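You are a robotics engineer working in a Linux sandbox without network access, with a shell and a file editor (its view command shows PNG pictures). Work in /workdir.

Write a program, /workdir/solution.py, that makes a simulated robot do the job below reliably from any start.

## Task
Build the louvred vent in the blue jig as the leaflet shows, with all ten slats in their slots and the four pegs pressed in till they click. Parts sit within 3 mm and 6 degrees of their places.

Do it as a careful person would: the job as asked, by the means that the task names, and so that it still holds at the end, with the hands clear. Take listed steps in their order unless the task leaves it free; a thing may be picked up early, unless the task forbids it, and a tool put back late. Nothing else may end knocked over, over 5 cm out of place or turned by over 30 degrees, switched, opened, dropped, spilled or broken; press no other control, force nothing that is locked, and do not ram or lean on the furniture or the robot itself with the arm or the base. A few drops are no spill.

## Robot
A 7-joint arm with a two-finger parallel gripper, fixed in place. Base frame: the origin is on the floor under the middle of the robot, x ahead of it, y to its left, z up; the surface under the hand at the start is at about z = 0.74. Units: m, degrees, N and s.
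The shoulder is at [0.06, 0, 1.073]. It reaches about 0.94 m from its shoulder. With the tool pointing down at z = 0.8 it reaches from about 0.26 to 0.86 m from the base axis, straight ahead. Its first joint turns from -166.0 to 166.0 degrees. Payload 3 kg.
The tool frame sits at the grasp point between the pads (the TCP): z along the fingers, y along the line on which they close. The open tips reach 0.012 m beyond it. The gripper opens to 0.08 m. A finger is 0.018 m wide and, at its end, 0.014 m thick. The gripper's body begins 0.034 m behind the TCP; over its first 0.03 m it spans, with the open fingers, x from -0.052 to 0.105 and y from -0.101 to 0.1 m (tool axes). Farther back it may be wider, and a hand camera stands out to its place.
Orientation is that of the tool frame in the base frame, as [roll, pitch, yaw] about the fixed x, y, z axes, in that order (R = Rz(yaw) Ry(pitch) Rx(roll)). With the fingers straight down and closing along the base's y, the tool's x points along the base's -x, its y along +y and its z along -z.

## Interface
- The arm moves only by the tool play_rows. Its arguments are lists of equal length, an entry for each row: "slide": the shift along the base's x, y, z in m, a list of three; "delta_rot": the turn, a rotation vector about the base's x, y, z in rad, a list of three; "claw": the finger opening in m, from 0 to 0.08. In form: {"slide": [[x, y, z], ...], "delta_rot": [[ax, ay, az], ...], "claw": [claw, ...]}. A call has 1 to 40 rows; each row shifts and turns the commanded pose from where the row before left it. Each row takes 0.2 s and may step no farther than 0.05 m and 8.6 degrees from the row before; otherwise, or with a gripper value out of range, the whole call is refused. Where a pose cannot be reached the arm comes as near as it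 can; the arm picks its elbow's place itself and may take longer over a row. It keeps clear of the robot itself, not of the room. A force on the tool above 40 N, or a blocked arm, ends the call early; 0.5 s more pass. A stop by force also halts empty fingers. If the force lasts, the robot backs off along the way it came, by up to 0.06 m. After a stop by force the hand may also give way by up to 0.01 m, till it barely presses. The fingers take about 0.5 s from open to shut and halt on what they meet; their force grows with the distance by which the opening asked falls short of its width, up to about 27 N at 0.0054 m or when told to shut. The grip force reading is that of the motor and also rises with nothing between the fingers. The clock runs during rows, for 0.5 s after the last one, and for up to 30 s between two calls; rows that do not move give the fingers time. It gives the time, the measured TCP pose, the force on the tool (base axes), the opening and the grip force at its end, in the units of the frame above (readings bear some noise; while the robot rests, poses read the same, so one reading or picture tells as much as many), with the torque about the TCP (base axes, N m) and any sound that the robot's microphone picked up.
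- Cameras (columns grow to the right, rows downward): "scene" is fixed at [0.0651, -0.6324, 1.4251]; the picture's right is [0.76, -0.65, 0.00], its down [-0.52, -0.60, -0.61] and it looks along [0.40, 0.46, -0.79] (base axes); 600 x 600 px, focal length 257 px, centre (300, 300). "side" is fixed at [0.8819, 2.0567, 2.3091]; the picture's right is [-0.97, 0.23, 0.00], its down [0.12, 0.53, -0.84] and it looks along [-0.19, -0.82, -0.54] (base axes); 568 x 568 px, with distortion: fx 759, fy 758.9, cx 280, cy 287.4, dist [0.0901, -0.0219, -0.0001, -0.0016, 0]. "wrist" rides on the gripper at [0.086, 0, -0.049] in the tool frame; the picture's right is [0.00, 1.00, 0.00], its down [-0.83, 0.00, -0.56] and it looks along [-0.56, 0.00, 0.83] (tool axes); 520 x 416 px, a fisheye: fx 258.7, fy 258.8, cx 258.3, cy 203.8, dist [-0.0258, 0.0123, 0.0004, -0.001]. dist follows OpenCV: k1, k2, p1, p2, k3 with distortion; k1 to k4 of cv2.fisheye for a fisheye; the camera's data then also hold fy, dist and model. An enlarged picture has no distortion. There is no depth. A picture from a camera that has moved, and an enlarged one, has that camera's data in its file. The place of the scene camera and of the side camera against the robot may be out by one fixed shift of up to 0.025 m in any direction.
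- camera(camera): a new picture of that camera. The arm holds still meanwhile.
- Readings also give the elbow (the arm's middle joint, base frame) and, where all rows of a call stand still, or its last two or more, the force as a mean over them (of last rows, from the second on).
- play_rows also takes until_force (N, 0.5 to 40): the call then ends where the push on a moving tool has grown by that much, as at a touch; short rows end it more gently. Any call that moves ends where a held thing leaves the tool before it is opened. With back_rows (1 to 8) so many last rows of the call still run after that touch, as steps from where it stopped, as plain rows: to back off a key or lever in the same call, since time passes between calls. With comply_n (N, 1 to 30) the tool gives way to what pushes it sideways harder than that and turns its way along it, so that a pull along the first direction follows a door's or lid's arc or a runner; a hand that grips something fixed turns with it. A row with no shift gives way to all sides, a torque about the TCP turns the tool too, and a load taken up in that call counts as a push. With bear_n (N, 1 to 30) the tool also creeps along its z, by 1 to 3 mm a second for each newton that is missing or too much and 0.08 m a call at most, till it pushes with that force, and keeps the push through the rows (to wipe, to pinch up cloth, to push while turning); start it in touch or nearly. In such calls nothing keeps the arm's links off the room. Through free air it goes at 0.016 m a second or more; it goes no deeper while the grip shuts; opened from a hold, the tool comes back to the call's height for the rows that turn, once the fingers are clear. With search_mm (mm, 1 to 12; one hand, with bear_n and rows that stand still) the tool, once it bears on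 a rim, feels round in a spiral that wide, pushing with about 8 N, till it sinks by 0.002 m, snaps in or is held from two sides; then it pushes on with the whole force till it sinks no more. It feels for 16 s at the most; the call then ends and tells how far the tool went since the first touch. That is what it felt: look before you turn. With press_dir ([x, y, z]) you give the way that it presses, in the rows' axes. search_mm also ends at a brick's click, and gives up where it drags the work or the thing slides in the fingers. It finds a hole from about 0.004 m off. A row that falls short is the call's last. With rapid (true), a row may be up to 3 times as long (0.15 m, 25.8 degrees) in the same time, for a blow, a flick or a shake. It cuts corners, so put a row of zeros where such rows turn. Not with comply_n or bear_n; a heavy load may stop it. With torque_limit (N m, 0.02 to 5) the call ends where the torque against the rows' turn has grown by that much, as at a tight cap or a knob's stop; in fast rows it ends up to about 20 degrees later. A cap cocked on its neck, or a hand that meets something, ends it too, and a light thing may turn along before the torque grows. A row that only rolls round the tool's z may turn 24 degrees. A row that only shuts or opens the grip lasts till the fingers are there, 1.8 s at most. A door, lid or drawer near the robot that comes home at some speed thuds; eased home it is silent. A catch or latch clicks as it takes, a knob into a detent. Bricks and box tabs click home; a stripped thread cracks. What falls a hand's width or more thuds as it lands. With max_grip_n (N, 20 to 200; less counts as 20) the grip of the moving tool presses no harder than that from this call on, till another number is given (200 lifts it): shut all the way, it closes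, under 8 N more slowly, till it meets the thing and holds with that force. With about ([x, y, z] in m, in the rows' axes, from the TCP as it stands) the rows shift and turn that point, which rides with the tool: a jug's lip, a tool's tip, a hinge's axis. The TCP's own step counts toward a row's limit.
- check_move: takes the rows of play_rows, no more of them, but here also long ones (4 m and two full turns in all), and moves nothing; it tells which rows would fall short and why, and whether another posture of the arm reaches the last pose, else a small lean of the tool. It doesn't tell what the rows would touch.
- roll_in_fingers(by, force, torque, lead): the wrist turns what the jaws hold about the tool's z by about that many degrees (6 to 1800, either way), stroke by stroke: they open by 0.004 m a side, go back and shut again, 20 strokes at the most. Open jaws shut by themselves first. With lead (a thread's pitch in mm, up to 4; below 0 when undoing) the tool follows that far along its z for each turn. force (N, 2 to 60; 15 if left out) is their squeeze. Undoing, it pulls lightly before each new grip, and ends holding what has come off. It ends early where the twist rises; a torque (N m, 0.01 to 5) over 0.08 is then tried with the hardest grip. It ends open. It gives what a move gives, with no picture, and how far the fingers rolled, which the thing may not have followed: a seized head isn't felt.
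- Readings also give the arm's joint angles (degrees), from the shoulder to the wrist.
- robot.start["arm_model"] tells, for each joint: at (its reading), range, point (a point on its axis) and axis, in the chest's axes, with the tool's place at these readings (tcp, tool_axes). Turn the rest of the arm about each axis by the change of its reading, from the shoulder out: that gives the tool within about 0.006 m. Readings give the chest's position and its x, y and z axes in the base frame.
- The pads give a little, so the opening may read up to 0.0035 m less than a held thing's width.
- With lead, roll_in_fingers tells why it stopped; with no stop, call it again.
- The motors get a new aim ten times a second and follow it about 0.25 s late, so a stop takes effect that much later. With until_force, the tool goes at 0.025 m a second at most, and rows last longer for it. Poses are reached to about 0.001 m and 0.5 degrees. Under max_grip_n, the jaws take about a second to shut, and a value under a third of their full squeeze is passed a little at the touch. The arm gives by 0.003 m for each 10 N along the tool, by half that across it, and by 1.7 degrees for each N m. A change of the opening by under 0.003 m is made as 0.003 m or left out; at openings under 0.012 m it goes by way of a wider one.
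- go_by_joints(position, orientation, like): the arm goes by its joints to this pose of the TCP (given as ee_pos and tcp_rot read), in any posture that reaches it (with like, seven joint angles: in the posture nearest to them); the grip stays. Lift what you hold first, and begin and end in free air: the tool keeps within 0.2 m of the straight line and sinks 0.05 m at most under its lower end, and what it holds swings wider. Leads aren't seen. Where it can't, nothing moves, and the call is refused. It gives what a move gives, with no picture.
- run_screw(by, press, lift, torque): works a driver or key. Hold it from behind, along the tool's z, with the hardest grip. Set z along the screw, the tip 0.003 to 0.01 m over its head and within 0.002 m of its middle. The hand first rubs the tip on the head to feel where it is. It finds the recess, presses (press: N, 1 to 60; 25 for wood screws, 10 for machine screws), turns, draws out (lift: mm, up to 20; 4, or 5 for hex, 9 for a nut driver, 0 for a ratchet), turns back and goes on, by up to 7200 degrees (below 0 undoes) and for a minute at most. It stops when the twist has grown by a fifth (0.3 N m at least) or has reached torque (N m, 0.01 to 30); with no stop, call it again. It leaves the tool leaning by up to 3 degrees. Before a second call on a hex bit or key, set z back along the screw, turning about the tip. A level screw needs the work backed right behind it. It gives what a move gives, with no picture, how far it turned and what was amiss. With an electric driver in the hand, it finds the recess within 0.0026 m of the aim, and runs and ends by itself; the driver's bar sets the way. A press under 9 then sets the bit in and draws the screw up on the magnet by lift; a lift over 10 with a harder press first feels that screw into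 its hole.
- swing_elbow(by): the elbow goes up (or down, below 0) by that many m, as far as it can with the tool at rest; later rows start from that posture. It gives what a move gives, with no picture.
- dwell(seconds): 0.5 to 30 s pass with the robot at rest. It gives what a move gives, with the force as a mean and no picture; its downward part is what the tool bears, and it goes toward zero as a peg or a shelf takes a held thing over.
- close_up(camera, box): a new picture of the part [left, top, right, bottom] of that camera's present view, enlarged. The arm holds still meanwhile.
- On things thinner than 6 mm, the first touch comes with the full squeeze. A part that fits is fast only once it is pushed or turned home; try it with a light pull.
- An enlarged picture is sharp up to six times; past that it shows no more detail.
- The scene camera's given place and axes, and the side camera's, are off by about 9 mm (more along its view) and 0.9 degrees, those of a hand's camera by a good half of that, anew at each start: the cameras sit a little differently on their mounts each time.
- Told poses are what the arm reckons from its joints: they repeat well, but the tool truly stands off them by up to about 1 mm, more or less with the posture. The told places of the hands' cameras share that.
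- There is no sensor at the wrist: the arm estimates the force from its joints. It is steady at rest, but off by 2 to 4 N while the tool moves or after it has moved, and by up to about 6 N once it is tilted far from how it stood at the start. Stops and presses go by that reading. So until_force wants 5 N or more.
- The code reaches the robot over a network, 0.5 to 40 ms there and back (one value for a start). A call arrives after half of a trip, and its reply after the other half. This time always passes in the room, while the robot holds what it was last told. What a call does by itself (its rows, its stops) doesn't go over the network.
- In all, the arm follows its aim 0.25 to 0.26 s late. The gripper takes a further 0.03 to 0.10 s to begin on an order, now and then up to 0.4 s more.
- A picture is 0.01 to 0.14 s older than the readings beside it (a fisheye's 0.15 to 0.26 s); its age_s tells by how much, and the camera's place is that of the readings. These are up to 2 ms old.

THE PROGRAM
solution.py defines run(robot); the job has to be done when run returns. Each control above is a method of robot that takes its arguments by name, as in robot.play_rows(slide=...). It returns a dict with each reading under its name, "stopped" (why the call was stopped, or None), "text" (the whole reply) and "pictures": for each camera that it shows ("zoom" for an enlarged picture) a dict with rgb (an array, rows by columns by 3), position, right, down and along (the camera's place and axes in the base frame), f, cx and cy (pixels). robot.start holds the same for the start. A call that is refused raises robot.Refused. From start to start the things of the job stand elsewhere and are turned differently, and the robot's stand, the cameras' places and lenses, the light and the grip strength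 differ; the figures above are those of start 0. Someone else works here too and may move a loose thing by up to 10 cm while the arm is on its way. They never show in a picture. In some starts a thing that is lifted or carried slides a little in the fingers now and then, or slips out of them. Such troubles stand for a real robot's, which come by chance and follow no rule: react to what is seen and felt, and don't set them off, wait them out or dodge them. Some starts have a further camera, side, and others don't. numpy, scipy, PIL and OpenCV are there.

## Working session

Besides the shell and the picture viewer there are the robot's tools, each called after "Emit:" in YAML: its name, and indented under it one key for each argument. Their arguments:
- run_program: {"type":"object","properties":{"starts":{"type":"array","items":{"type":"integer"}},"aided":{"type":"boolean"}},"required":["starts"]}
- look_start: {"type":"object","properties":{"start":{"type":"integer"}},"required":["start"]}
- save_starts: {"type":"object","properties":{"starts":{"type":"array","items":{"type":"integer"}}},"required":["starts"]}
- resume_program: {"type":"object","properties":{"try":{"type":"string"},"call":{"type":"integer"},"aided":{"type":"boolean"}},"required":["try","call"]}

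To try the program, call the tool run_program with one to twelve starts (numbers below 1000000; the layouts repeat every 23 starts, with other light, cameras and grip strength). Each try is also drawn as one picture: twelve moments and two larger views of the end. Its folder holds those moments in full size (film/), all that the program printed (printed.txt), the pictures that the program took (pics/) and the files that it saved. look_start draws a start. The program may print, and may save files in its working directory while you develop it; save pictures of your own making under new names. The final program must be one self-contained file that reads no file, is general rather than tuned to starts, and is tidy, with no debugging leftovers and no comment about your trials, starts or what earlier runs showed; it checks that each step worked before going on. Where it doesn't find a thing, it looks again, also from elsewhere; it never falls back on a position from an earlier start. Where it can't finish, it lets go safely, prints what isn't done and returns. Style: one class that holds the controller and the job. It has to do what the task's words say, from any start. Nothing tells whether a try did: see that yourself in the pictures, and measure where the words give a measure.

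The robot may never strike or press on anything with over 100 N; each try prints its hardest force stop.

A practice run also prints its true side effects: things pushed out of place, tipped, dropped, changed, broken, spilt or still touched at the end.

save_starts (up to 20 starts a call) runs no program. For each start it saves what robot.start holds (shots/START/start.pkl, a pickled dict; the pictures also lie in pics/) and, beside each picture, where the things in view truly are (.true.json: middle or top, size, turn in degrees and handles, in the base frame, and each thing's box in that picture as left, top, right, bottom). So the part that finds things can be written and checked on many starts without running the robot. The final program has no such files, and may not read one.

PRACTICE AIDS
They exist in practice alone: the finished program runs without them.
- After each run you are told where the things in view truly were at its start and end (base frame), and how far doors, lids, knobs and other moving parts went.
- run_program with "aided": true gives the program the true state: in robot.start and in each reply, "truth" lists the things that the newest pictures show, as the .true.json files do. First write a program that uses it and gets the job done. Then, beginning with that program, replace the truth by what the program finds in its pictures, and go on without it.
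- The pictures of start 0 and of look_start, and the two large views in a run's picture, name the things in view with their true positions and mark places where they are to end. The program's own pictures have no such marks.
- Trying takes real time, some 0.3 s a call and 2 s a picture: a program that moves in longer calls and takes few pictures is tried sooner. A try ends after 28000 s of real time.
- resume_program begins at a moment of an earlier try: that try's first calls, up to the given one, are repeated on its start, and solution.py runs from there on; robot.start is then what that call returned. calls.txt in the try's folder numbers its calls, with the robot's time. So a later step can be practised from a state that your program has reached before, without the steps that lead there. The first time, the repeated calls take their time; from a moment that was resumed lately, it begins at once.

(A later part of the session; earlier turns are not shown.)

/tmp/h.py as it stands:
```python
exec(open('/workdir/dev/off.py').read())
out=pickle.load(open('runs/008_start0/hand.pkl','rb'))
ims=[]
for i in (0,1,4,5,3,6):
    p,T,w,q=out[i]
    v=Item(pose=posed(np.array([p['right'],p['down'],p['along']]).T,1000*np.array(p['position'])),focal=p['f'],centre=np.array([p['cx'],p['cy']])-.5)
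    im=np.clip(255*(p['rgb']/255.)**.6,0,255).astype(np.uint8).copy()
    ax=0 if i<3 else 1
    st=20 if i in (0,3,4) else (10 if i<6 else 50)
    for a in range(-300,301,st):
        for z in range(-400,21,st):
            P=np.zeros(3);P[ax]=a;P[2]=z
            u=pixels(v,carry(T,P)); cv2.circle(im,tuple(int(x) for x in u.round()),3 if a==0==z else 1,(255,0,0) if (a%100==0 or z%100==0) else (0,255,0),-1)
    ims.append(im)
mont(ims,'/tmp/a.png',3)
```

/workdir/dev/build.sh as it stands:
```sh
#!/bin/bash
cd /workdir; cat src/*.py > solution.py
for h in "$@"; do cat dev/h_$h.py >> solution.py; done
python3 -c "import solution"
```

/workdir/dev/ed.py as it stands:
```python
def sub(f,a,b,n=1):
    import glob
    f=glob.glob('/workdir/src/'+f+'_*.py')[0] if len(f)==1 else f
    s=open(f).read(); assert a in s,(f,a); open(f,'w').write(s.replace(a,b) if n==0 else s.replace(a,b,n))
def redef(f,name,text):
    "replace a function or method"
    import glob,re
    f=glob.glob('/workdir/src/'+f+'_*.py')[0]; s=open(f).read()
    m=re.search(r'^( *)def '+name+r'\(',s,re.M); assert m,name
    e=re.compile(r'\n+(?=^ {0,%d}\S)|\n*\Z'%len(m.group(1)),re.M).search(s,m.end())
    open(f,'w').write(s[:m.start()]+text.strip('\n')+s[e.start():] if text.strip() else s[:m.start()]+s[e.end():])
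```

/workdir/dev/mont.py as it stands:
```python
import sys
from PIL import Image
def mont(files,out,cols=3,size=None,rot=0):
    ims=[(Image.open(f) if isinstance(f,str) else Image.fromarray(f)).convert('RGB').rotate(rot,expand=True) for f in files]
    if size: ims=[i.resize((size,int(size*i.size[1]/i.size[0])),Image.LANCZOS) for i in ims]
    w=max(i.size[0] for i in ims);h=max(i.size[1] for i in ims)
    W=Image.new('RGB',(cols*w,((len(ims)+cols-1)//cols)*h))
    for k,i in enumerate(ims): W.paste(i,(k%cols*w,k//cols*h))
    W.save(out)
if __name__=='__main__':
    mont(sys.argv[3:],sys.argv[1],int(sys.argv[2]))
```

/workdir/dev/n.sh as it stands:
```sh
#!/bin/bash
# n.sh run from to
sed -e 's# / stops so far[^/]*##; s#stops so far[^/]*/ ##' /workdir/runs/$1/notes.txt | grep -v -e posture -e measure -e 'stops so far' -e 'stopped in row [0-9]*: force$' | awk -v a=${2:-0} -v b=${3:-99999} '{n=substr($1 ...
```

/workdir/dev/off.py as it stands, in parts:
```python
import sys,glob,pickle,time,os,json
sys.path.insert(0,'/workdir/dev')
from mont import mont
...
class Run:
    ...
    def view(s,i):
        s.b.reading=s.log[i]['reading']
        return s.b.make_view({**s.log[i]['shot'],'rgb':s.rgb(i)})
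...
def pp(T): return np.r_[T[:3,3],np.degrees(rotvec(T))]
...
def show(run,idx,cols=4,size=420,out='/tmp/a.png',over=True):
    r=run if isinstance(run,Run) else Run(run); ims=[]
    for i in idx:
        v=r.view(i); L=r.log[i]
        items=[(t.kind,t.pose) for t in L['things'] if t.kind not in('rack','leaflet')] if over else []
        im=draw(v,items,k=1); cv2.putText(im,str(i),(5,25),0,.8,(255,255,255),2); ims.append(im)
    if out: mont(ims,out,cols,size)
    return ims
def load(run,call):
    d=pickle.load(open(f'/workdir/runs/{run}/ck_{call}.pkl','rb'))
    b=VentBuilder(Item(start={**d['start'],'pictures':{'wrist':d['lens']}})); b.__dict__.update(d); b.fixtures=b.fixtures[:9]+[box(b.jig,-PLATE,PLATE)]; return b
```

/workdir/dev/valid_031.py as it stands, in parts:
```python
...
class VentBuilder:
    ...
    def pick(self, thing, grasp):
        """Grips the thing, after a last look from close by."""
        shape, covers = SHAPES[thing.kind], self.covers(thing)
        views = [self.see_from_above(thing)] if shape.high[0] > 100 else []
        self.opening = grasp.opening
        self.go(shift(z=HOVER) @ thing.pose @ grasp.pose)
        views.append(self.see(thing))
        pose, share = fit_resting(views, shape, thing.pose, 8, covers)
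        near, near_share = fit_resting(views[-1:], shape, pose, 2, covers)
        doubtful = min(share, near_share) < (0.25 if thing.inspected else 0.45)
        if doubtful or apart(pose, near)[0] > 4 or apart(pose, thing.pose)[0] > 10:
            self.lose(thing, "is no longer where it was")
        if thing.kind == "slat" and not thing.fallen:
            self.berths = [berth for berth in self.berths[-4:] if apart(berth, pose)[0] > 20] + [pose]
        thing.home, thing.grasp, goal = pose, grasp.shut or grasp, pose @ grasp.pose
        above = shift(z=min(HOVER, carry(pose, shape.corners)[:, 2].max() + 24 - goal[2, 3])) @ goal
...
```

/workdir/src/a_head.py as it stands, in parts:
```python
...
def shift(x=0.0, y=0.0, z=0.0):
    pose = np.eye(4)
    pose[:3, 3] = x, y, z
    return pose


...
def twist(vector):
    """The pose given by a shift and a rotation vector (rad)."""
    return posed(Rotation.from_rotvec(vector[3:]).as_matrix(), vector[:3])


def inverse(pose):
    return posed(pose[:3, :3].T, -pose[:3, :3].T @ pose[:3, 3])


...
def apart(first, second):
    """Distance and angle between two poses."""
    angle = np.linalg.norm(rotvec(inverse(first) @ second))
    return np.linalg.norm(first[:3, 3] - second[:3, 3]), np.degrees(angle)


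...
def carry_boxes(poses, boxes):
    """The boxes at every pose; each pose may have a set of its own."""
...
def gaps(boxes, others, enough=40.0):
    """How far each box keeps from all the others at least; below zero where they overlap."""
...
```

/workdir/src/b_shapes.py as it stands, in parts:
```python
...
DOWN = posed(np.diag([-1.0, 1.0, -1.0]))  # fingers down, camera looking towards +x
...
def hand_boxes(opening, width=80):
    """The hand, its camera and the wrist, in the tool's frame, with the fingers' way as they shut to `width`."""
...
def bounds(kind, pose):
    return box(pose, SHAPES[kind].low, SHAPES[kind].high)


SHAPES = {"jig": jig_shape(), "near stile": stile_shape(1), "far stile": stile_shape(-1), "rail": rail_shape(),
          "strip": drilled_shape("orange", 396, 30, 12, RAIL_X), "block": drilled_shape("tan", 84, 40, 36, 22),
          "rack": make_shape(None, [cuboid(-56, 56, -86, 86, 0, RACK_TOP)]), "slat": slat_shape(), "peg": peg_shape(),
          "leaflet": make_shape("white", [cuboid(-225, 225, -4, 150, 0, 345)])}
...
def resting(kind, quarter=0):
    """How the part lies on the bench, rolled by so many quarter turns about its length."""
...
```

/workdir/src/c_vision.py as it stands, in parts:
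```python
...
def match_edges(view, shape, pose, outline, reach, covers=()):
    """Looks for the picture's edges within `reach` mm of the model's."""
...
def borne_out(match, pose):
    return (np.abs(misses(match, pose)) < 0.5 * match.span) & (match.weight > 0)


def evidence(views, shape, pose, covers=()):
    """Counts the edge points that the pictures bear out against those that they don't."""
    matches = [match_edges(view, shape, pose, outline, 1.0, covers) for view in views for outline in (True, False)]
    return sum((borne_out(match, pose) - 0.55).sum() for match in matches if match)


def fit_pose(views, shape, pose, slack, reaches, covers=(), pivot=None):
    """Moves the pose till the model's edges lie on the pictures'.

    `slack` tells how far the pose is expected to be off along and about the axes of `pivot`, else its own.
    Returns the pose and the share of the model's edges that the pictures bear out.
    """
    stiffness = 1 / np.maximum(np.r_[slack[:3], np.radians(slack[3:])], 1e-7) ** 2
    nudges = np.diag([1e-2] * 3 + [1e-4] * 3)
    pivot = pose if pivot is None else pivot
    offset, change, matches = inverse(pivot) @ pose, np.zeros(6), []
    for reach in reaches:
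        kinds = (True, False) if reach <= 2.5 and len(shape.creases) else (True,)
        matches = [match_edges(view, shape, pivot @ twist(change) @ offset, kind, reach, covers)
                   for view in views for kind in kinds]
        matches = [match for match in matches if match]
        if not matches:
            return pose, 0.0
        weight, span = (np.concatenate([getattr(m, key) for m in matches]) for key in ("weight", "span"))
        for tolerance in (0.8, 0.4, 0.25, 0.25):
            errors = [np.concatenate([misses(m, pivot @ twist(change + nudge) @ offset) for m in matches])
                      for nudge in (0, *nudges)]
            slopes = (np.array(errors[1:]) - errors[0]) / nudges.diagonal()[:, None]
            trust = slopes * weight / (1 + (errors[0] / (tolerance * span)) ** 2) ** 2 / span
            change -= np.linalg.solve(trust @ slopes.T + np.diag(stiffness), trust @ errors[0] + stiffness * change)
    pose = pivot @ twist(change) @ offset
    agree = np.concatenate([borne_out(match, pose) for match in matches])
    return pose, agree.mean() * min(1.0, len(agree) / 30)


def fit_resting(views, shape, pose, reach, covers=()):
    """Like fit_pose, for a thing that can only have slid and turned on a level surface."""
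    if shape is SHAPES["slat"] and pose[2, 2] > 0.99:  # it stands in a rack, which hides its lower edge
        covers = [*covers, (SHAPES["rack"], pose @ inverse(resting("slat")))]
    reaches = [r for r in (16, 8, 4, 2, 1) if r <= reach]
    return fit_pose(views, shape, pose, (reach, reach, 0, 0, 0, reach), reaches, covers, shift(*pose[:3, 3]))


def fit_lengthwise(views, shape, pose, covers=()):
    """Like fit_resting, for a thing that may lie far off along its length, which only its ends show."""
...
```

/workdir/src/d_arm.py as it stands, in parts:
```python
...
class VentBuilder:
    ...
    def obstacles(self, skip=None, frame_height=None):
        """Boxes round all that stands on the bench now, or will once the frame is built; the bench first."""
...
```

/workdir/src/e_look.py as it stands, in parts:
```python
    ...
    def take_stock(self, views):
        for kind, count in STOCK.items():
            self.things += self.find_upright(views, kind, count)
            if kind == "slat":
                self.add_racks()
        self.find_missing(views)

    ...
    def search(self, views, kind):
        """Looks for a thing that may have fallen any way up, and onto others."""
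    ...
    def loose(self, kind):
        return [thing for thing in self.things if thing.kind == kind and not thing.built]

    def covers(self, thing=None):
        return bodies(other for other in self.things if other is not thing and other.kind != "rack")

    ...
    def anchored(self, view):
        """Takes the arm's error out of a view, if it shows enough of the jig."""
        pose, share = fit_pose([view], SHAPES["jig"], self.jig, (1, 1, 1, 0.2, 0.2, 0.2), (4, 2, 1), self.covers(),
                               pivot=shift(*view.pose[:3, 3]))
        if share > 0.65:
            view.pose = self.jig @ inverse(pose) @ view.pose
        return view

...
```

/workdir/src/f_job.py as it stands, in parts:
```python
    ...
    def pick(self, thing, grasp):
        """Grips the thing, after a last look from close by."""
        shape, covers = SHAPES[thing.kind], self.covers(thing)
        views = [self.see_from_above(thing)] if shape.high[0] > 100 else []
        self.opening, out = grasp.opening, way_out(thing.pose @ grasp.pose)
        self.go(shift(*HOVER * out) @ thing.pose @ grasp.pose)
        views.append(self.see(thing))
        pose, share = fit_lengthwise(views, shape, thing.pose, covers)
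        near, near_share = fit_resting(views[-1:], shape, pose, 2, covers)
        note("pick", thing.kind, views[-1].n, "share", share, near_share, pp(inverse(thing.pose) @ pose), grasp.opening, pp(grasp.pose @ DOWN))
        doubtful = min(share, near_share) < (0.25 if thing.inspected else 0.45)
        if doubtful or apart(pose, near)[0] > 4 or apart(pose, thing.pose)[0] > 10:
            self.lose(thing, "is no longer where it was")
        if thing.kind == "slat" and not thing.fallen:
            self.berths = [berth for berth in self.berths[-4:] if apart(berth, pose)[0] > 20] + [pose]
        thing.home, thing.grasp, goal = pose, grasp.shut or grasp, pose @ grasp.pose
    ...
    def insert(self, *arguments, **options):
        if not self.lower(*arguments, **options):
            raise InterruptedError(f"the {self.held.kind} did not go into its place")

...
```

Emit:
run_program:
  starts: [23,24,25,32,34,35]
  aided: true

```text
start 23: the program ran to its end; ended at 1653 s after 797 calls; force stops 0; side effects: none; picture: runs/040_start23/film.png
truly, at the start (base frame, m): near louvre stile middle [0.467, 0.048, 0.76], turned 177.0 degrees; dovetailed rail middle [0.508, 0.239, 0.76], turned 1.0 degrees; cover strip middle [0.297, -0.226, 0.746], turned -92.0 degrees; louvre slat middle [0.293, 0.237, 0.77], turned 148.0 degrees; louvre slat middle [0.323, 0.223, 0.77], turned 148.0 degrees; louvre slat middle [0.353, 0.209, 0.77], turned 148.0 degrees; louvre slat middle [0.383, 0.195, 0.77], turned 148.0 degrees; louvre slat middle [0.413, 0.181, 0.77], turned 148.0 degrees; far louvre stile middle [0.55, -0.461, 0.76], turned -2.0 degrees; dovetailed rail middle [0.486, -0.599, 0.76], turned -5.0 degrees; cover strip middle [0.614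, -0.212, 0.746], turned 87.0 degrees; louvre slat middle [0.287, -0.632, 0.77], turned 0.0 degrees; louvre slat middle [0.32, -0.631, 0.77], turned 0.0 degrees; louvre slat middle [0.352, -0.629, 0.77], turned 0.0 degrees; louvre slat middle [0.385, -0.628, 0.77], turned 0.0 degrees; louvre slat middle [0.418, -0.626, 0.77], turned 0.0 degrees
truly, at the end (base frame, m): near louvre stile middle [0.365, -0.21, 0.769], turned -90.0 degrees; dovetailed rail middle [0.444, -0.042, 0.769], turned 90.0 degrees; cover strip middle [0.297, -0.226, 0.746], turned -92.0 degrees; louvre slat middle [0.293, 0.237, 0.77], turned -36.0 degrees; louvre slat middle [0.444, -0.168, 0.769], turned 90.0 degrees; louvre slat middle [0.445, -0.14, 0.769], turned 90.0 degrees; louvre slat middle [0.444, -0.112, 0.769], turned 90.0 degrees; louvre slat middle [0.445, -0.083, 0.769], turned 90.0 degrees; far louvre stile middle [0.525, -0.209, 0.769], turned -90.0 degrees; dovetailed rail middle [0.445, -0.378, 0.769], turned -90.0 degrees; cover strip middle [0.615, -0.212, 0.746], turned 86.0 degrees; louvre slat middle [0.287, -0.632, 0.77], turned 0.0 degrees; louvre slat middle [0.32, -0.631, 0.77], turned 0.0 degrees; louvre slat middle [0.352, -0.629, 0.77], turned 0.0 degrees; louvre slat middle [0.385, -0.628, 0.77], turned 0.0 degrees; louvre slat middle [0.418, -0.626, 0.77], turned 0.0 degrees
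Setback: the far stile slipped out of the fingers.
Setback: the near stile slipped out of the fingers.
Setback: the rail slipped out of the fingers.
Setback: the slat slipped out of the fingers.
Setback: the slat is no longer where it was.
Setback: the slat is no longer where it was.
Setback: the slat is no longer where it was.
Stopped, because dev limit. Not done: slat 5, slat 6, slat 7, slat 8, slat 9, slat 10, near cover strip, far cover strip, peg 1, peg 2, peg 3, peg 4.

start 24: the program ran to its end; ended at 977 s after 445 calls; force stops 0; side effects: none; picture: runs/040_start24/film.png
truly, at the start (base frame, m): near louvre stile middle [0.277, 0.577, 0.76], turned -135.0 degrees; dovetailed rail middle [0.282, 0.837, 0.76], turned 42.0 degrees; cover strip middle [0.345, 0.259, 0.746], turned -44.0 degrees; louvre slat middle [0.021, 0.558, 0.77], turned -94.0 degrees; louvre slat middle [0.042, 0.583, 0.77], turned -94.0 degrees; louvre slat middle [0.064, 0.608, 0.77], turned -93.0 degrees; louvre slat middle [0.085, 0.633, 0.77], turned -94.0 degrees; louvre slat middle [0.107, 0.658, 0.77], turned -94.0 degrees; far louvre stile middle [0.797, 0.362, 0.76], turned -42.0 degrees; dovetailed rail middle [0.812, 0.124, 0.76], turned 44.0 degrees; cover strip middle [0.634, 0.437, 0.746], turned 134.0 degrees; louvre slat middle [0.624, -0.026, 0.77], turned -135.0 degrees; louvre slat middle [0.646, -0.001, 0.77], turned -135.0 degrees; louvre slat middle [0.667, 0.024, 0.77], turned -135.0 degrees; louvre slat middle [0.689, 0.049, 0.77], turned -135.0 degrees; louvre slat middle [0.711, 0.074, 0.77], turned -135.0 degrees
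truly, at the end (base frame, m): near louvre stile middle [0.407, 0.321, 0.769], turned -45.0 degrees; dovetailed rail middle [0.345, 0.498, 0.769], turned 135.0 degrees; cover strip middle [0.345, 0.259, 0.746], turned -44.0 degrees; louvre slat middle [0.021, 0.558, 0.77], turned -94.0 degrees; louvre slat middle [0.042, 0.583, 0.77], turned -94.0 degrees; louvre slat middle [0.064, 0.608, 0.77], turned -93.0 degrees; louvre slat middle [0.085, 0.633, 0.77], turned -94.0 degrees; louvre slat middle [0.107, 0.658, 0.77], turned -94.0 degrees; far louvre stile middle [0.52, 0.435, 0.769], turned -45.0 degrees; dovetailed rail middle [0.582, 0.26, 0.769], turned -45.0 degrees; cover strip middle [0.634, 0.437, 0.746], turned 134.0 degrees; louvre slat middle [0.624, -0.026, 0.77], turned -135.0 degrees; louvre slat middle [0.646, -0.001, 0.77], turned -135.0 degrees; louvre slat middle [0.667, 0.024, 0.77], turned -135.0 degrees; louvre slat middle [0.689, 0.049, 0.77], turned -135.0 degrees; louvre slat middle [0.711, 0.074, 0.77], turned -135.0 degrees
Setback: the near stile slipped out of the fingers.
Setback: the rail is no longer where it was.
Setback: the slat is no longer where it was.
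Setback: the slat is no longer where it was.
Setback: the slat is no longer where it was.
Stopped, because dev limit. Not done: slat 1, slat 2, slat 3, slat 4, slat 5, slat 6, slat 7, slat 8, slat 9, slat 10, near cover strip, far cover strip, peg 1, peg 2, peg 3, peg 4.

start 25: the program ran to its end; ended at 1806 s after 870 calls; force stops 0; side effects: none; picture: runs/040_start25/film.png
truly, at the start (base frame, m): near louvre stile middle [0.501, 0.186, 0.76], turned 0.0 degrees; dovetailed rail middle [0.651, 0.382, 0.76], turned -96.0 degrees; cover strip middle [0.34, -0.046, 0.746], turned -89.0 degrees; louvre slat middle [0.355, 0.322, 0.77], turned 180.0 degrees; louvre slat middle [0.387, 0.329, 0.77], turned 180.0 degrees; louvre slat middle [0.419, 0.337, 0.77], turned 180.0 degrees; louvre slat middle [0.451, 0.345, 0.77], turned 180.0 degrees; louvre slat middle [0.483, 0.353, 0.77], turned 180.0 degrees; far louvre stile middle [0.52, -0.382, 0.76], turned 0.0 degrees; dovetailed rail middle [0.638, -0.605, 0.76], turned -86.0 degrees; cover strip middle [0.74, -0.062, 0.746], turned 91.0 degrees; louvre slat middle [0.356, -0.509, 0.77], turned -145.0 degrees; louvre slat middle [0.389, -0.505, 0.77], turned -145.0 degrees; louvre slat middle [0.422, -0.501, 0.77], turned -145.0 degrees; louvre slat middle [0.454, -0.497, 0.77], turned -145.0 degrees; louvre slat middle [0.487, -0.492, 0.77], turned -145.0 degrees
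truly, at the end (base frame, m): near louvre stile middle [0.415, -0.11, 0.769], turned -90.0 degrees; dovetailed rail middle [0.496, 0.058, 0.769], turned 90.0 degrees; cover strip middle [0.34, -0.046, 0.746], turned -89.0 degrees; louvre slat middle [0.495, -0.039, 0.769], turned 90.0 degrees; louvre slat middle [0.495, -0.011, 0.769], turned 90.0 degrees; louvre slat middle [0.495, 0.017, 0.769], turned 90.0 degrees; louvre slat middle [0.451, 0.345, 0.77], turned -165.0 degrees; louvre slat middle [0.483, 0.353, 0.77], turned -165.0 degrees; far louvre stile middle [0.575, -0.109, 0.769], turned -90.0 degrees; dovetailed rail middle [0.495, -0.278, 0.769], turned 90.0 degrees; cover strip middle [0.74, -0.062, 0.746], turned 91.0 degrees; louvre slat middle [0.354, -0.509, 0.77], turned 7.0 degrees; louvre slat middle [0.387, -0.505, 0.77], turned 7.0 degrees; louvre slat middle [0.495, -0.123, 0.769], turned 90.0 degrees; louvre slat middle [0.495, -0.095, 0.769], turned 90.0 degrees; louvre slat middle [0.496, -0.067, 0.769], turned 90.0 degrees
Setback: the near stile slipped out of the fingers.
Setback: the near stile is no longer where it was.
Setback: the rail slipped out of the fingers.
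Setback: the rail slipped out of the fingers.
Setback: the slat is no longer where it was.
Setback: the slat is no longer where it was.
Setback: the slat is no longer where it was.
Setback: the slat is no longer where it was.
Setback: the slat is no longer where it was.
Stopped, because dev limit. Not done: slat 7, slat 8, slat 9, slat 10, near cover strip, far cover strip, peg 1, peg 2, peg 3, peg 4.

start 32: the program ran to its end; ended at 965 s after 423 calls; force stops 0; side effects: none; picture: runs/040_start32/film.png
truly, at the start (base frame, m): near louvre stile middle [0.518, 0.154, 0.76], turned 176.0 degrees; dovetailed rail middle [0.538, 0.295, 0.76], turned -11.0 degrees; cover strip middle [0.355, -0.091, 0.746], turned -91.0 degrees; louvre slat middle [0.316, 0.324, 0.77], turned 179.0 degrees; louvre slat middle [0.349, 0.322, 0.77], turned 179.0 degrees; louvre slat middle [0.382, 0.321, 0.77], turned 180.0 degrees; louvre slat middle [0.415, 0.319, 0.77], turned 178.0 degrees; louvre slat middle [0.448, 0.317, 0.77], turned 179.0 degrees; far louvre stile middle [0.559, -0.363, 0.76], turned 4.0 degrees; dovetailed rail middle [0.659, -0.625, 0.76], turned -88.0 degrees; cover strip middle [0.683, -0.113, 0.746], turned -90.0 degrees; louvre slat middle [0.313, -0.541, 0.77], turned 180.0 degrees; louvre slat middle [0.346, -0.543, 0.77], turned 180.0 degrees; louvre slat middle [0.379, -0.545, 0.77], turned 180.0 degrees; louvre slat middle [0.412, -0.546, 0.77], turned 180.0 degrees; louvre slat middle [0.445, -0.548, 0.77], turned 180.0 degrees
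truly, at the end (base frame, m): near louvre stile middle [0.415, -0.11, 0.769], turned -90.0 degrees; dovetailed rail middle [0.496, 0.058, 0.769], turned 90.0 degrees; cover strip middle [0.335, -0.168, 0.746], turned -91.0 degrees; louvre slat middle [0.316, 0.324, 0.77], turned 179.0 degrees; louvre slat middle [0.349, 0.322, 0.77], turned 179.0 degrees; louvre slat middle [0.382, 0.321, 0.77], turned 180.0 degrees; louvre slat middle [0.415, 0.319, 0.77], turned 178.0 degrees; louvre slat middle [0.448, 0.317, 0.77], turned 179.0 degrees; far louvre stile middle [0.575, -0.11, 0.769], turned -90.0 degrees; dovetailed rail middle [0.496, -0.278, 0.769], turned 90.0 degrees; cover strip middle [0.683, -0.113, 0.746], turned -90.0 degrees; louvre slat middle [0.313, -0.541, 0.77], turned 180.0 degrees; louvre slat middle [0.346, -0.543, 0.77], turned 180.0 degrees; louvre slat middle [0.379, -0.545, 0.77], turned 180.0 degrees; louvre slat middle [0.412, -0.546, 0.77], turned 180.0 degrees; louvre slat middle [0.445, -0.548, 0.77], turned 180.0 degrees
Setback: something is in the way at the peg.
Setback: the near stile slipped out of the fingers.
Setback: the rail slipped out of the fingers.
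Setback: the slat is no longer where it was.
Setback: the slat is no longer where it was.
Setback: the slat is no longer where it was.
Stopped, because dev limit. Not done: slat 1, slat 2, slat 3, slat 4, slat 5, slat 6, slat 7, slat 8, slat 9, slat 10, near cover strip, far cover strip, peg 1, peg 2, peg 3, peg 4.

start 34: the program ran to its end; ended at 805 s after 372 calls; force stops 0; side effects: none; picture: runs/040_start34/film.png
truly, at the start (base frame, m): near louvre stile middle [0.285, 0.489, 0.76], turned -136.0 degrees; dovetailed rail middle [0.164, 0.642, 0.76], turned 50.0 degrees; cover strip middle [0.341, 0.201, 0.746], turned -46.0 degrees; louvre slat middle [0.04, 0.473, 0.77], turned -98.0 degrees; louvre slat middle [0.06, 0.499, 0.77], turned -98.0 degrees; louvre slat middle [0.079, 0.526, 0.77], turned -96.0 degrees; louvre slat middle [0.099, 0.552, 0.77], turned -98.0 degrees; louvre slat middle [0.118, 0.579, 0.77], turned -98.0 degrees; far louvre stile middle [0.665, 0.109, 0.76], turned 46.0 degrees; dovetailed rail middle [0.791, 0.017, 0.76], turned 54.0 degrees; cover strip middle [0.59, 0.458, 0.746], turned -60.0 degrees; louvre slat middle [0.613, -0.104, 0.77], turned -132.0 degrees; louvre slat middle [0.638, -0.083, 0.77], turned -132.0 degrees; louvre slat middle [0.664, -0.062, 0.77], turned -132.0 degrees; louvre slat middle [0.689, -0.041, 0.77], turned -132.0 degrees; louvre slat middle [0.715, -0.02, 0.77], turned -132.0 degrees
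truly, at the end (base frame, m): near louvre stile middle [0.407, 0.251, 0.769], turned -45.0 degrees; dovetailed rail middle [0.345, 0.426, 0.769], turned 135.0 degrees; cover strip middle [0.341, 0.201, 0.746], turned -46.0 degrees; louvre slat middle [0.04, 0.473, 0.77], turned 84.0 degrees; louvre slat middle [0.06, 0.499, 0.77], turned 158.0 degrees; louvre slat middle [0.079, 0.526, 0.77], turned 152.0 degrees; louvre slat middle [0.099, 0.552, 0.77], turned 147.0 degrees; louvre slat middle [0.118, 0.579, 0.77], turned 149.0 degrees; far louvre stile middle [0.521, 0.364, 0.769], turned -45.0 degrees; dovetailed rail middle [0.583, 0.189, 0.769], turned -45.0 degrees; cover strip middle [0.59, 0.458, 0.746], turned -60.0 degrees; louvre slat middle [0.613, -0.104, 0.77], turned -132.0 degrees; louvre slat middle [0.638, -0.083, 0.77], turned -132.0 degrees; louvre slat middle [0.664, -0.062, 0.77], turned -132.0 degrees; louvre slat middle [0.689, -0.041, 0.77], turned -132.0 degrees; louvre slat middle [0.715, -0.02, 0.77], turned -132.0 degrees
Setback: the peg is no longer where it was.
Setback: the slat is no longer where it was.
Setback: the slat is no longer where it was.
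Setback: the slat is no longer where it was.
Stopped, because dev limit. Not done: slat 1, slat 2, slat 3, slat 4, slat 5, slat 6, slat 7, slat 8, slat 9, slat 10, near cover strip, far cover strip, peg 1, peg 2, peg 3, peg 4.

start 35: the program ran to its end; ended at 1150 s after 533 calls; force stops 0; side effects: none; picture: runs/040_start35/film.png
truly, at the start (base frame, m): near louvre stile middle [0.517, 0.216, 0.76], turned 177.0 degrees; dovetailed rail middle [0.539, 0.399, 0.76], turned -7.0 degrees; cover strip middle [0.316, -0.07, 0.746], turned -87.0 degrees; louvre slat middle [0.325, 0.41, 0.77], turned -180.0 degrees; louvre slat middle [0.355, 0.398, 0.77], turned -180.0 degrees; louvre slat middle [0.386, 0.385, 0.77], turned -180.0 degrees; louvre slat middle [0.417, 0.373, 0.77], turned -180.0 degrees; louvre slat middle [0.447, 0.361, 0.77], turned -180.0 degrees; far louvre stile middle [0.505, -0.317, 0.76], turned 0.0 degrees; dovetailed rail middle [0.538, -0.461, 0.76], turned 12.0 degrees; cover strip middle [0.639, -0.083, 0.746], turned -87.0 degrees; louvre slat middle [0.319, -0.5, 0.77], turned -180.0 degrees; louvre slat middle [0.352, -0.498, 0.77], turned -180.0 degrees; louvre slat middle [0.385, -0.496, 0.77], turned -180.0 degrees; louvre slat middle [0.418, -0.495, 0.77], turned -180.0 degrees; louvre slat middle [0.451, -0.493, 0.77], turned -180.0 degrees
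truly, at the end (base frame, m): near louvre stile middle [0.415, -0.059, 0.769], turned -90.0 degrees; dovetailed rail middle [0.495, 0.108, 0.769], turned -90.0 degrees; cover strip middle [0.741, -0.184, 0.746], turned -87.0 degrees; louvre slat middle [0.325, 0.41, 0.77], turned -33.0 degrees; louvre slat middle [0.355, 0.398, 0.77], turned -33.0 degrees; louvre slat middle [0.386, 0.385, 0.77], turned -33.0 degrees; louvre slat middle [0.417, 0.373, 0.77], turned -33.0 degrees; louvre slat middle [0.495, 0.066, 0.769], turned 90.0 degrees; far louvre stile middle [0.575, -0.06, 0.769], turned -90.0 degrees; dovetailed rail middle [0.495, -0.228, 0.769], turned -90.0 degrees; cover strip middle [0.639, -0.083, 0.746], turned -87.0 degrees; louvre slat middle [0.319, -0.5, 0.77], turned -180.0 degrees; louvre slat middle [0.352, -0.498, 0.77], turned -180.0 degrees; louvre slat middle [0.385, -0.496, 0.77], turned -180.0 degrees; louvre slat middle [0.418, -0.495, 0.77], turned -180.0 degrees; louvre slat middle [0.451, -0.493, 0.77], turned -180.0 degrees
Setback: the near stile slipped out of the fingers.
Setback: the rail slipped out of the fingers.
Setback: the slat is no longer where it was.
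Setback: the slat is no longer where it was.
Setback: the slat is no longer where it was.
Setback: the slat is no longer where it was.
Setback: the slat is no longer where it was.
Stopped, because dev limit. Not done: slat 2, slat 3, slat 4, slat 5, slat 6, slat 7, slat 8, slat 9, slat 10, near cover strip, far cover strip, peg 1, peg 2, peg 3, peg 4.
```

```bash
cd /workdir; for s in 23 24 25 32 34 35; do echo == $s; grep -v -e drift -e posture runs/040_start$s/notes.txt | grep -B1 -e 'SETBACK.*no longer' -e 'SETBACK some' | grep -v -e '^--' -e SETB | cut -c1-130 | uniq -f 4 | head -4; done
```

```text
== 23
[725] pick slat 178 share 0.9 0.9 (17.91 0.54 -0 0 -0 0.1) 17 (0 0 18 0 0 180)
[759] pick slat 192 share 0.9 0.89 (17.65 0.15 -0 -0 0 -0.09) 17 (0 0 18 0 0 180)
[794] pick slat 206 share 0.9 0.9 (17.71 0.47 -0 -0 0 -0.12) 17 (0 0 18 0 0 180)
== 24
[322] pick rail 85 share 0.27 0.27 (-2.21 5.28 -0 -0 -0 -5.56) 52 (0 0 29.7 0 0 180)
[378] pick slat 103 share 0.89 0.9 (51.01 0.12 -0 -0 -0 -0.14) 17 (0 0 18 0 0 180)
[410] pick slat 117 share 0.88 0.88 (45.95 -0.15 0 0 -0 -0.03) 17 (0 0 18 0 0 180)
[442] pick slat 131 share 0.87 0.87 (49.67 0.3 0 -0 -0 -0.03) 17 (0 0 18 0 0 180)
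== 25
[252] pick near stile 72 share 0.77 0.53 (42.59 0.06 -0 0 -0 -0) 40 (-135 4.17 -0.77 0 -176.07 -37.42)
[606] pick slat 163 share 0.83 0.86 (48.89 -0.65 -0 -0 -0 -0.45) 17 (0 0 18 0 0 180)
[694] pick slat 187 share 0.6 0.61 (-46.31 -3.3 -0 0 0 0.99) 17 (0 0 18 0 0 0)
[803] pick slat 216 share 0.85 0.86 (-46.43 -2.4 -0 0 0 0.16) 17 (0 0 18 0 0 0)
== 32
[55]       > stopped in row 8: force
[353] pick slat 101 share 0.85 0.85 (-46.88 0.08 0 -0 -0 0.05) 17 (0 0 18 0 0 0)
[386] pick slat 115 share 0.86 0.86 (-48.74 -0.06 0 0 0 -0.01) 17 (0 0 18 0 0 0)
[420] pick slat 129 share 0.87 0.87 (-50.76 0.71 0 0 0 -0) 17 (0 0 18 0 0 0)
== 34
[149] pick peg 44 share 0.08 0.07 (-0.24 -1.41 -1.68 -7.15 -0 1.02) 30 (-9.45 0 7.99 -120.44 -0 133.77)
[303] pick slat 81 share 0.84 0.86 (46.66 -0.61 0 0 0 0.1) 17 (0 0 18 0 0 180)
[336] pick slat 95 share 0.83 0.83 (49.62 -0.07 0 0 -0 0.04) 17 (0 0 18 0 0 180)
[369] pick slat 109 share 0.83 0.84 (47.05 -0.03 -0 0 -0 0.06) 17 (0 0 18 0 0 180)
== 35
[374] pick slat 98 share 0.87 0.87 (-46.82 0.2 0 0 -0 -0.13) 17 (0 0 18 0 0 0)
[407] pick slat 112 share 0.88 0.87 (-46.59 -0.52 -0 0 -0 -0.02) 17 (0 0 18 0 0 0)
[462] pick slat 131 share 0.89 0.89 (-46.51 0.03 0 0 -0 -0.12) 17 (0 0 18 0 0 0)
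[496] pick slat 145 share 0.89 0.89 (-40.6 -0.4 -0 0 -0 0.07) 17 (0 0 18 0 0 0)
```

```bash
cd /workdir; cat > /tmp/e.py <<'E'
import sys; sys.path.insert(0,'/workdir/dev')
from ed import *
sub('f','pose, share = fit_lengthwise(views, shape, thing.pose, covers)','pose, share = fit_resting(views, shape, thing.pose, 8, covers)')
sub('c','def fit_pose(','''def ends_share(views, shape, pose, covers=()):
    """The share of the edge points at a long part's two ends that the pictures bear out."""
    matches = [match_edges(view, shape, pose, outline, 1.0, covers) for view in views for outline in (True, False)]
    ends = [borne_out(match, pose)[np.abs(match.points[:, 0]) > shape.high[0] - 1.1] for match in matches if match]
    return np.concatenate([*ends, [0]]).mean()


def fit_pose(''')
E
python3 /tmp/e.py; cat > /tmp/v.py <<'E'
exec(open('/workdir/dev/off.py').read())
import re,collections
R=collections.defaultdict(list); rng=np.random.default_rng(0)
for d in sorted(glob.glob('runs/030*')+glob.glob('runs/040*')+glob.glob('runs/02[12]*')+glob.glob('runs/039*')):
    r=Run(d[5:]); b=r.b
    if len(r.files)!=len(r.log): continue
    for l in open(d+'/notes.txt'):
        m=re.search(r'pick ([a-z ]+) (\d+) share ([\d.]+)',l)
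        if not m or m.group(1)=='peg' or float(m.group(3))<.45: continue
        kind,n=m.group(1),int(m.group(2)); b.things=r.log[n]['things']; S=SHAPES[kind]
        V=[r.view(n)]; t=min([t for t in b.things if t.kind==kind],key=lambda t:np.linalg.norm((t.pose-b.tool)[:2,3])); C=b.covers(t)
        if S.high[0]>100: V.insert(0,b.anchored(r.view(n-1)))
        p,s=fit_resting(V,S,t.pose,8,C); q,s2=fit_resting(V,S,t.pose@shift(rng.choice((-1,1))*rng.uniform(22,40)),8,C)
        if kind=='slat': C2=lambda p:[*C,(SHAPES['rack'],p@inverse(resting('slat')))]
        else: C2=lambda p:C
        R[kind[-5:]].append((ends_share(V,S,p,C2(p)),ends_share(V,S,q,C2(q)),s,s2,d[5:]+'#%d'%n))
for k,v in R.items():
    A=np.array([x[:4] for x in v]); print(k,len(A),'true',np.percentile(A[:,0],[0,3,10,50]),'shifted',np.percentile(A[:,1],[50,90,97,100]),'share',np.percentile(A[:,2],[0,3,50]),[x[4] for x in sorted(v)[:3]])
E
python3 /tmp/v.py
```

```text
stile 59 true [0.11 0.5  0.7  0.98] shifted [0.28 0.4  0.5  0.52] share [0.55 0.68 0.95] ['022_start3#41', '040_start25#67', '021_start3#41']
rail 52 true [0.18 0.44 0.58 0.92] shifted [0.41 0.65 0.77 0.83] share [0.62 0.84 0.94] ['040_start25#133', '022_start16#97', '022_start16#63']
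slat 127 true [0.23 0.55 0.61 0.82] shifted [0.54 0.7  0.77 0.81] share [0.43 0.65 0.85] ['040_start25#187', '040_start34#95', '040_start34#81']
strip 26 true [0.41 0.63 0.85 0.99] shifted [0.33 0.52 0.56 0.58] share [0.84 0.86 1.  ] ['030_start6#220', '021_start3#103', '022_start7#123']
```

```bash
cd /workdir && cat > /tmp/e.py <<'E'
import sys; sys.path.insert(0,'/workdir/dev')
from ed import *
redef('c','fit_lengthwise','''
def fit_lengthwise(views, shape, pose, covers=()):
    """Like fit_resting, for a long part that may lie far off along its length, which only its ends show."""
    first = pose, share = fit_resting(views, shape, pose, 8, covers)
    if shape.high[0] < 90 or share < 0.3 or (ends := ends_share(views, shape, pose, covers)) > 0.7:
        return first
    others = [fit_resting(views, shape, pose @ shift(x), 8, covers) for x in range(-56, 57, 8) if x]
    best = max([first, *others], key=lambda fit: evidence(views, shape, fit[0], covers))
    return best if ends_share(views, shape, best[0], covers) > ends + 0.15 else first
''')
E
python3 /tmp/e.py; cat > /tmp/v.py <<'E'
exec(open('/workdir/dev/off.py').read())
import re,collections
R=collections.defaultdict(list); rng=np.random.default_rng(0)
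for d in sorted(glob.glob('runs/03[036]*')+glob.glob('runs/040*')+glob.glob('runs/02[12]*')+glob.glob('runs/039*')):
    r=Run(d[5:]); b=r.b
    if len(r.files)!=len(r.log): continue
    for l in open(d+'/notes.txt'):
        m=re.search(r'pick ([a-z ]+) (\d+) share ([\d.]+)',l)
        if not m or m.group(1) in('peg','slat') or float(m.group(3))<.45: continue
        kind,n=m.group(1),int(m.group(2)); b.things=r.log[n]['things']; S=SHAPES[kind]
        V=[r.view(n)]; t=min([t for t in b.things if t.kind==kind],key=lambda t:np.linalg.norm((t.pose-b.tool)[:2,3])); C=b.covers(t)
        if S.high[0]>100: V.insert(0,b.anchored(r.view(n-1)))
        p,s=fit_lengthwise(V,S,t.pose,C); q,s2=fit_lengthwise(V,S,t.pose@shift(rng.choice((-1,1))*rng.uniform(22,40)),C)
        R[kind[-5:]].append((apart(p,t.pose)[0]>8,apart(q,t.pose)[0]<8,d[5:]+'#%d'%n))
for k,v in R.items(): print(k,len(v),'moved',[x[2] for x in v if x[0]],'found',np.mean([x[1] for x in v]))
r=Run('033_start36'); b=r.b
V=[r.view(i) for i in range(2,12)]
b.things=[t for t in b.things if t.kind=='leaflet']; b.take_stock(V)
print([(t.kind,bounds(t.kind,t.pose)[:2,3].round()) for t in b.things if t.kind[-3:] in('ile','ail','rip')])
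E
python3 /tmp/v.py | grep -v '^found'; bash dev/n.sh 040_start32 50 100 | grep -v drift; bash dev/n.sh 040_start23 560 726 | grep -e DROP -e SETB -e inspect -e rerack -e aside -e reloc; grep -h -e 'roll over' -e 'inspect' runs/040_start25/notes.txt | cut -c1-110
```

```text
stile 70 moved ['033_start36#41'] found 0.9571428571428572
rail 52 moved [] found 0.8846153846153846
strip 26 moved [] found 1.0
[('near stile', array([508.,  44.])), ('far stile', array([ 700., -460.])), ('strip', array([ 673., -199.])), ('strip', array([ 329., -216.])), ('rail', array([ 551., -655.])), ('rail', array([543., 178.]))]
[50] found near stile (0.56 0.44 0.38)
[50] found far stile (0.59 0.41)
[50] found strip (0.85 0.76)
[50] found rail (0.74 0.72)
[50] found slat (0.67 0.64 0.63 0.62 0.59 0.54 0.54 0.53 0.49 0.47)
[50] found block (0.72 0.68)
[50] found peg (0.55 0.53 0.51 0.44)
[50] 25
[51] CHECKPOINT prepared 51 t 129.6
[51] move aside peg (-146.74 144.13 -0.85 -1.86 83.99 2.06) (102.84 282.06 -0.85 20.1 82.26 -22.33)
[53] pick peg 24 share 0.84 0.86 (-0.02 -0.26 -0.18 0.56 -0 -0.06) 24 (-9.45 0 7.99 -120.44 -0 133.77)
[55] SETBACK something is in the way at the peg
[56] CHECKPOINT setback 56 t 142.1
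[79] move aside peg (-146.74 144.13 -0.85 -1.86 83.99 2.06) (102.84 282.06 -0.85 20.1 82.26 -22.33)
[81] pick peg 35 share 0.77 0.77 (-0.01 -0.14 -0.11 0.6 -0 -0.06) 24 (-9.45 0 7.99 -120.44 -0 133.77)
[89]   grip 14.6 (-0.07 -0.27 0.3 0.08 -0 -0.05) [-1.5, -0.7, 0.4]
[94]   in hand 37 (0 -0 0) 0.54 0.54
[99]   down (0, 0) -0.37 (-0.36 -0.36) [-1.9, 0.9, 0.4] [-0.13, -0.17, 0.0]
[587] inspect slat 149 0.88 (-389.53 -33.24 77.34 -18.36 -88.68 -18.44) 1 from (-393 -35.17 77.57 -19.96 -88.74 -20)
[587] rerack 32 (-391.81 -32.21 21.2 0 0 154.93)
[618] inspect slat 155 0.88 (-392.1 -32.05 20.59 -0.14 -0.67 154.8) 0 from (-391.72 -32.21 21.42 -0.12 0.02 154.84)
[725] SETBACK the slat is no longer where it was
[211] inspect near stile 60 0.12 (-13.43 -91.47 63.59 16.97 176.91 -24.33) 2 from (-2.33 -79.98 13.53 0.19 0.0
[218] inspect near stile 63 0.7 (-175.74 -5.67 64.42 -167.46 -56.4 -12.59) 2 from (-180 -2 15.2 0 -0 38.53)
[218] roll over near stile 2 61.87 5 -135.0 (-80 -0 5 0 0 0)
[283] inspect near stile 83 0.83 (-79.87 0.01 5.24 0 0.02 -0.03) 0 from (-80 2 3.2 0 0 0)
[365] inspect rail 105 0.27 (-448.2 185.83 25.96 37.05 106.2 87.64) 1 from (-446.17 188.1 9.2 42.17 100.49 100
[371] inspect rail 108 0.89 (-415.21 167.96 16.74 -13.68 26.71 124.69) 0 from (-426.17 156.1 45.2 42.17 100.49
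[444] inspect rail 127 0.7 (390.93 87.2 29.96 -179.71 -0.01 -1.67) 2 from (392 109.85 9.2 90 0 -0)
[451] inspect block 130 0.87 (369.52 129.89 -9.31 -0 -0.06 4.4) 0 from (370 130 -8.8 0 0 0)
[451] roll over rail 2 66 5 -50.0 (320 40 -8.8 0 0 0)
[481] inspect rail 137 0.72 (319.63 38.87 30.66 -178.62 -0.27 -1.9) 2 from (320.02 40.53 30.9 -180 -0.86 0)
[505] inspect rail 142 0.88 (321.85 98.85 9.37 89.97 2.46 2.56) 1 from (320.13 97.28 9.1 89.99 0.44 0.42)
[505] roll over rail 1 66 5 25.0 (282.95 148.31 -8.8 -0 0 93.2)
[551] inspect rail 151 0.91 (247.85 146.48 -8.49 -0.12 -0.05 91.26) 0 from (245.94 145.69 -8.8 0 -0 93.2)
[640] inspect slat 174 0.89 (-439.28 -108.62 21.2 0 0 13.8) 0 from (-440 -108 21.2 -0 0 12.07)
[724] inspect slat 198 0.77 (384.09 -9.43 18.62 9.55 0.78 7.44) 0 from (383.11 -8.13 21.2 0 0 7.38)
[833] inspect slat 227 0.84 (395.05 -108.04 19.49 0.76 0.08 7.07) 0 from (392 -108 21.2 -0 -0 6.04)
[864] inspect slat 241 0.85 (395.12 -108.08 19.87 0.84 0.07 7.03) 0 from (392 -108 21.2 -0 -0 6.04)
```

```bash
cd /workdir && python3 - <<'E'
import sys; sys.path.insert(0,'/workdir/dev')
from ed import *
sub('f','pose, share = fit_resting(views, shape, thing.pose, 8, covers)','pose, share = fit_lengthwise(views, shape, thing.pose, covers)')
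E
cat > /tmp/v.py <<'E'
exec(open('/workdir/dev/off.py').read())
b=load('040_start32',56)
t=min(b.loose('peg'),key=lambda t:apart(t.pose,b.aim)[0])
ob=b.obstacles(); H=carry_boxes([b.aim],hand_boxes(24))
g=t.pose@twist(np.r_[-9.45,0,7.99,np.radians([-120.44,0,133.77])])
print(pp(inverse(b.jig)@b.aim@DOWN),pp(inverse(g)@b.aim))
names=['bench']+['fix']*len(b.fixtures)+[x.kind for x in b.things]
for n,o in zip(names,ob):
    g=gaps(H,[o])[0]
    if g.min()<25: print(n,g.round(1))
r=Run('040_start32'); print(r.log[24]['reading'],r.log[35]['reading'])
E
python3 /tmp/v.py; grep -e '^\[5[2-6]\]' -e '^\[8[0-9]\]' runs/040_start32/notes.txt | cut -c1-250; grep -c 'in the way' runs/0[234]*/notes.txt | grep -v ':0'
```

```text
[-140.47  144.69   12.68   -0.01   -0.04 -178.22] [   0.67   -0.28    3.3    -1.18 -180.     -0.04]
bench [40.  40.  40.  40.  40.  40.  40.  40.   9.5 27.5 35.5  9.5 27.5 35.5]
fix [40.  40.  40.  40.  40.  40.  40.  40.   0.8 18.7 26.7 38.8 38.8 38.8]
fix [32.7 39.7 40.  40.  38.7 40.  40.  40.   3.4  4.7 12.7 40.  40.  40. ]
strip [40.  40.  40.  40.  40.  40.  40.  40.  40.  40.  40.   3.3 15.5 23.5]
peg [37.9 40.  40.  40.  40.  40.  40.  40.   3.6  9.9 17.9  4.2  9.9 17.9]
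{'stopped': None, 't': 137.0, 'ee_pos': [0.6392, 0.0305, 0.814], 'tcp_rot': [-180.0, -0.1, -87.7], 'force': [-2.3, -1.6, 1.2], 'mean force': [-2.03, -1.27, 1.0], 'torque': [0.09, -0.31, -0.1], 'gripper_width': 0.0245, 'grip_force': 0.0, 'joint angles': [-7.9, 29.5, 10.5, 120.2, -10.1, 31.1, -82.4], 'elbow': [0.2859, -0.016, 1.308], "joints allow a turn about the tool's z of": [240.0, -160.0], 'chest position': [0.0001, -0.0002, 1.073], 'chest axes': [[1.0, 0.0, 0.0], [0.0, 1.0, 0.0], [0.0, 0.0, 1.0]]} {'stopped': None, 't': 194.7, 'ee_pos': [0.6399, 0.0297, 0.8122], 'tcp_rot': [-179.9, 0.0, -87.5], 'force': [-0.5, 0.4, -0.4], 'mean force': [-0.5, 0.24, -0.38], 'torque': [-0.06, -0.11, -0.09], 'gripper_width': 0.0236, 'grip_force': 0.0, 'joint angles': [-8.1, 29.8, 10.6, 120.1, -10.2, 30.9, -82.6], 'elbow': [0.2871, -0.017, 1.307], "joints allow a turn about the tool's z of": [240.0, -160.0], 'chest position': [0.0001, -0.0002, 1.073], 'chest axes': [[1.0, 0.0, 0.0], [0.0, 1.0, 0.0], [0.0, 0.0, 1.0]]}
[53] pick peg 24 share 0.84 0.86 (-0.02 -0.26 -0.18 0.56 -0 -0.06) 24 (-9.45 0 7.99 -120.44 -0 133.77)
[55]       > stopped in row 8: force
[55] SETBACK something is in the way at the peg
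[56] CHECKPOINT setback 56 t 142.1
[81] pick peg 35 share 0.77 0.77 (-0.01 -0.14 -0.11 0.6 -0 -0.06) 24 (-9.45 0 7.99 -120.44 -0 133.77)
[89]   grip 14.6 (-0.07 -0.27 0.3 0.08 -0 -0.05) [-1.5, -0.7, 0.4]
runs/036_start18/notes.txt:1
runs/040_start32/notes.txt:1
```

```bash
cd /workdir && sed -i "s/^SEED=.*/SEED=3/" dev/h_c.py; bash dev/build.sh log c; rm -f notes.txt
```

```text
(no output)
```

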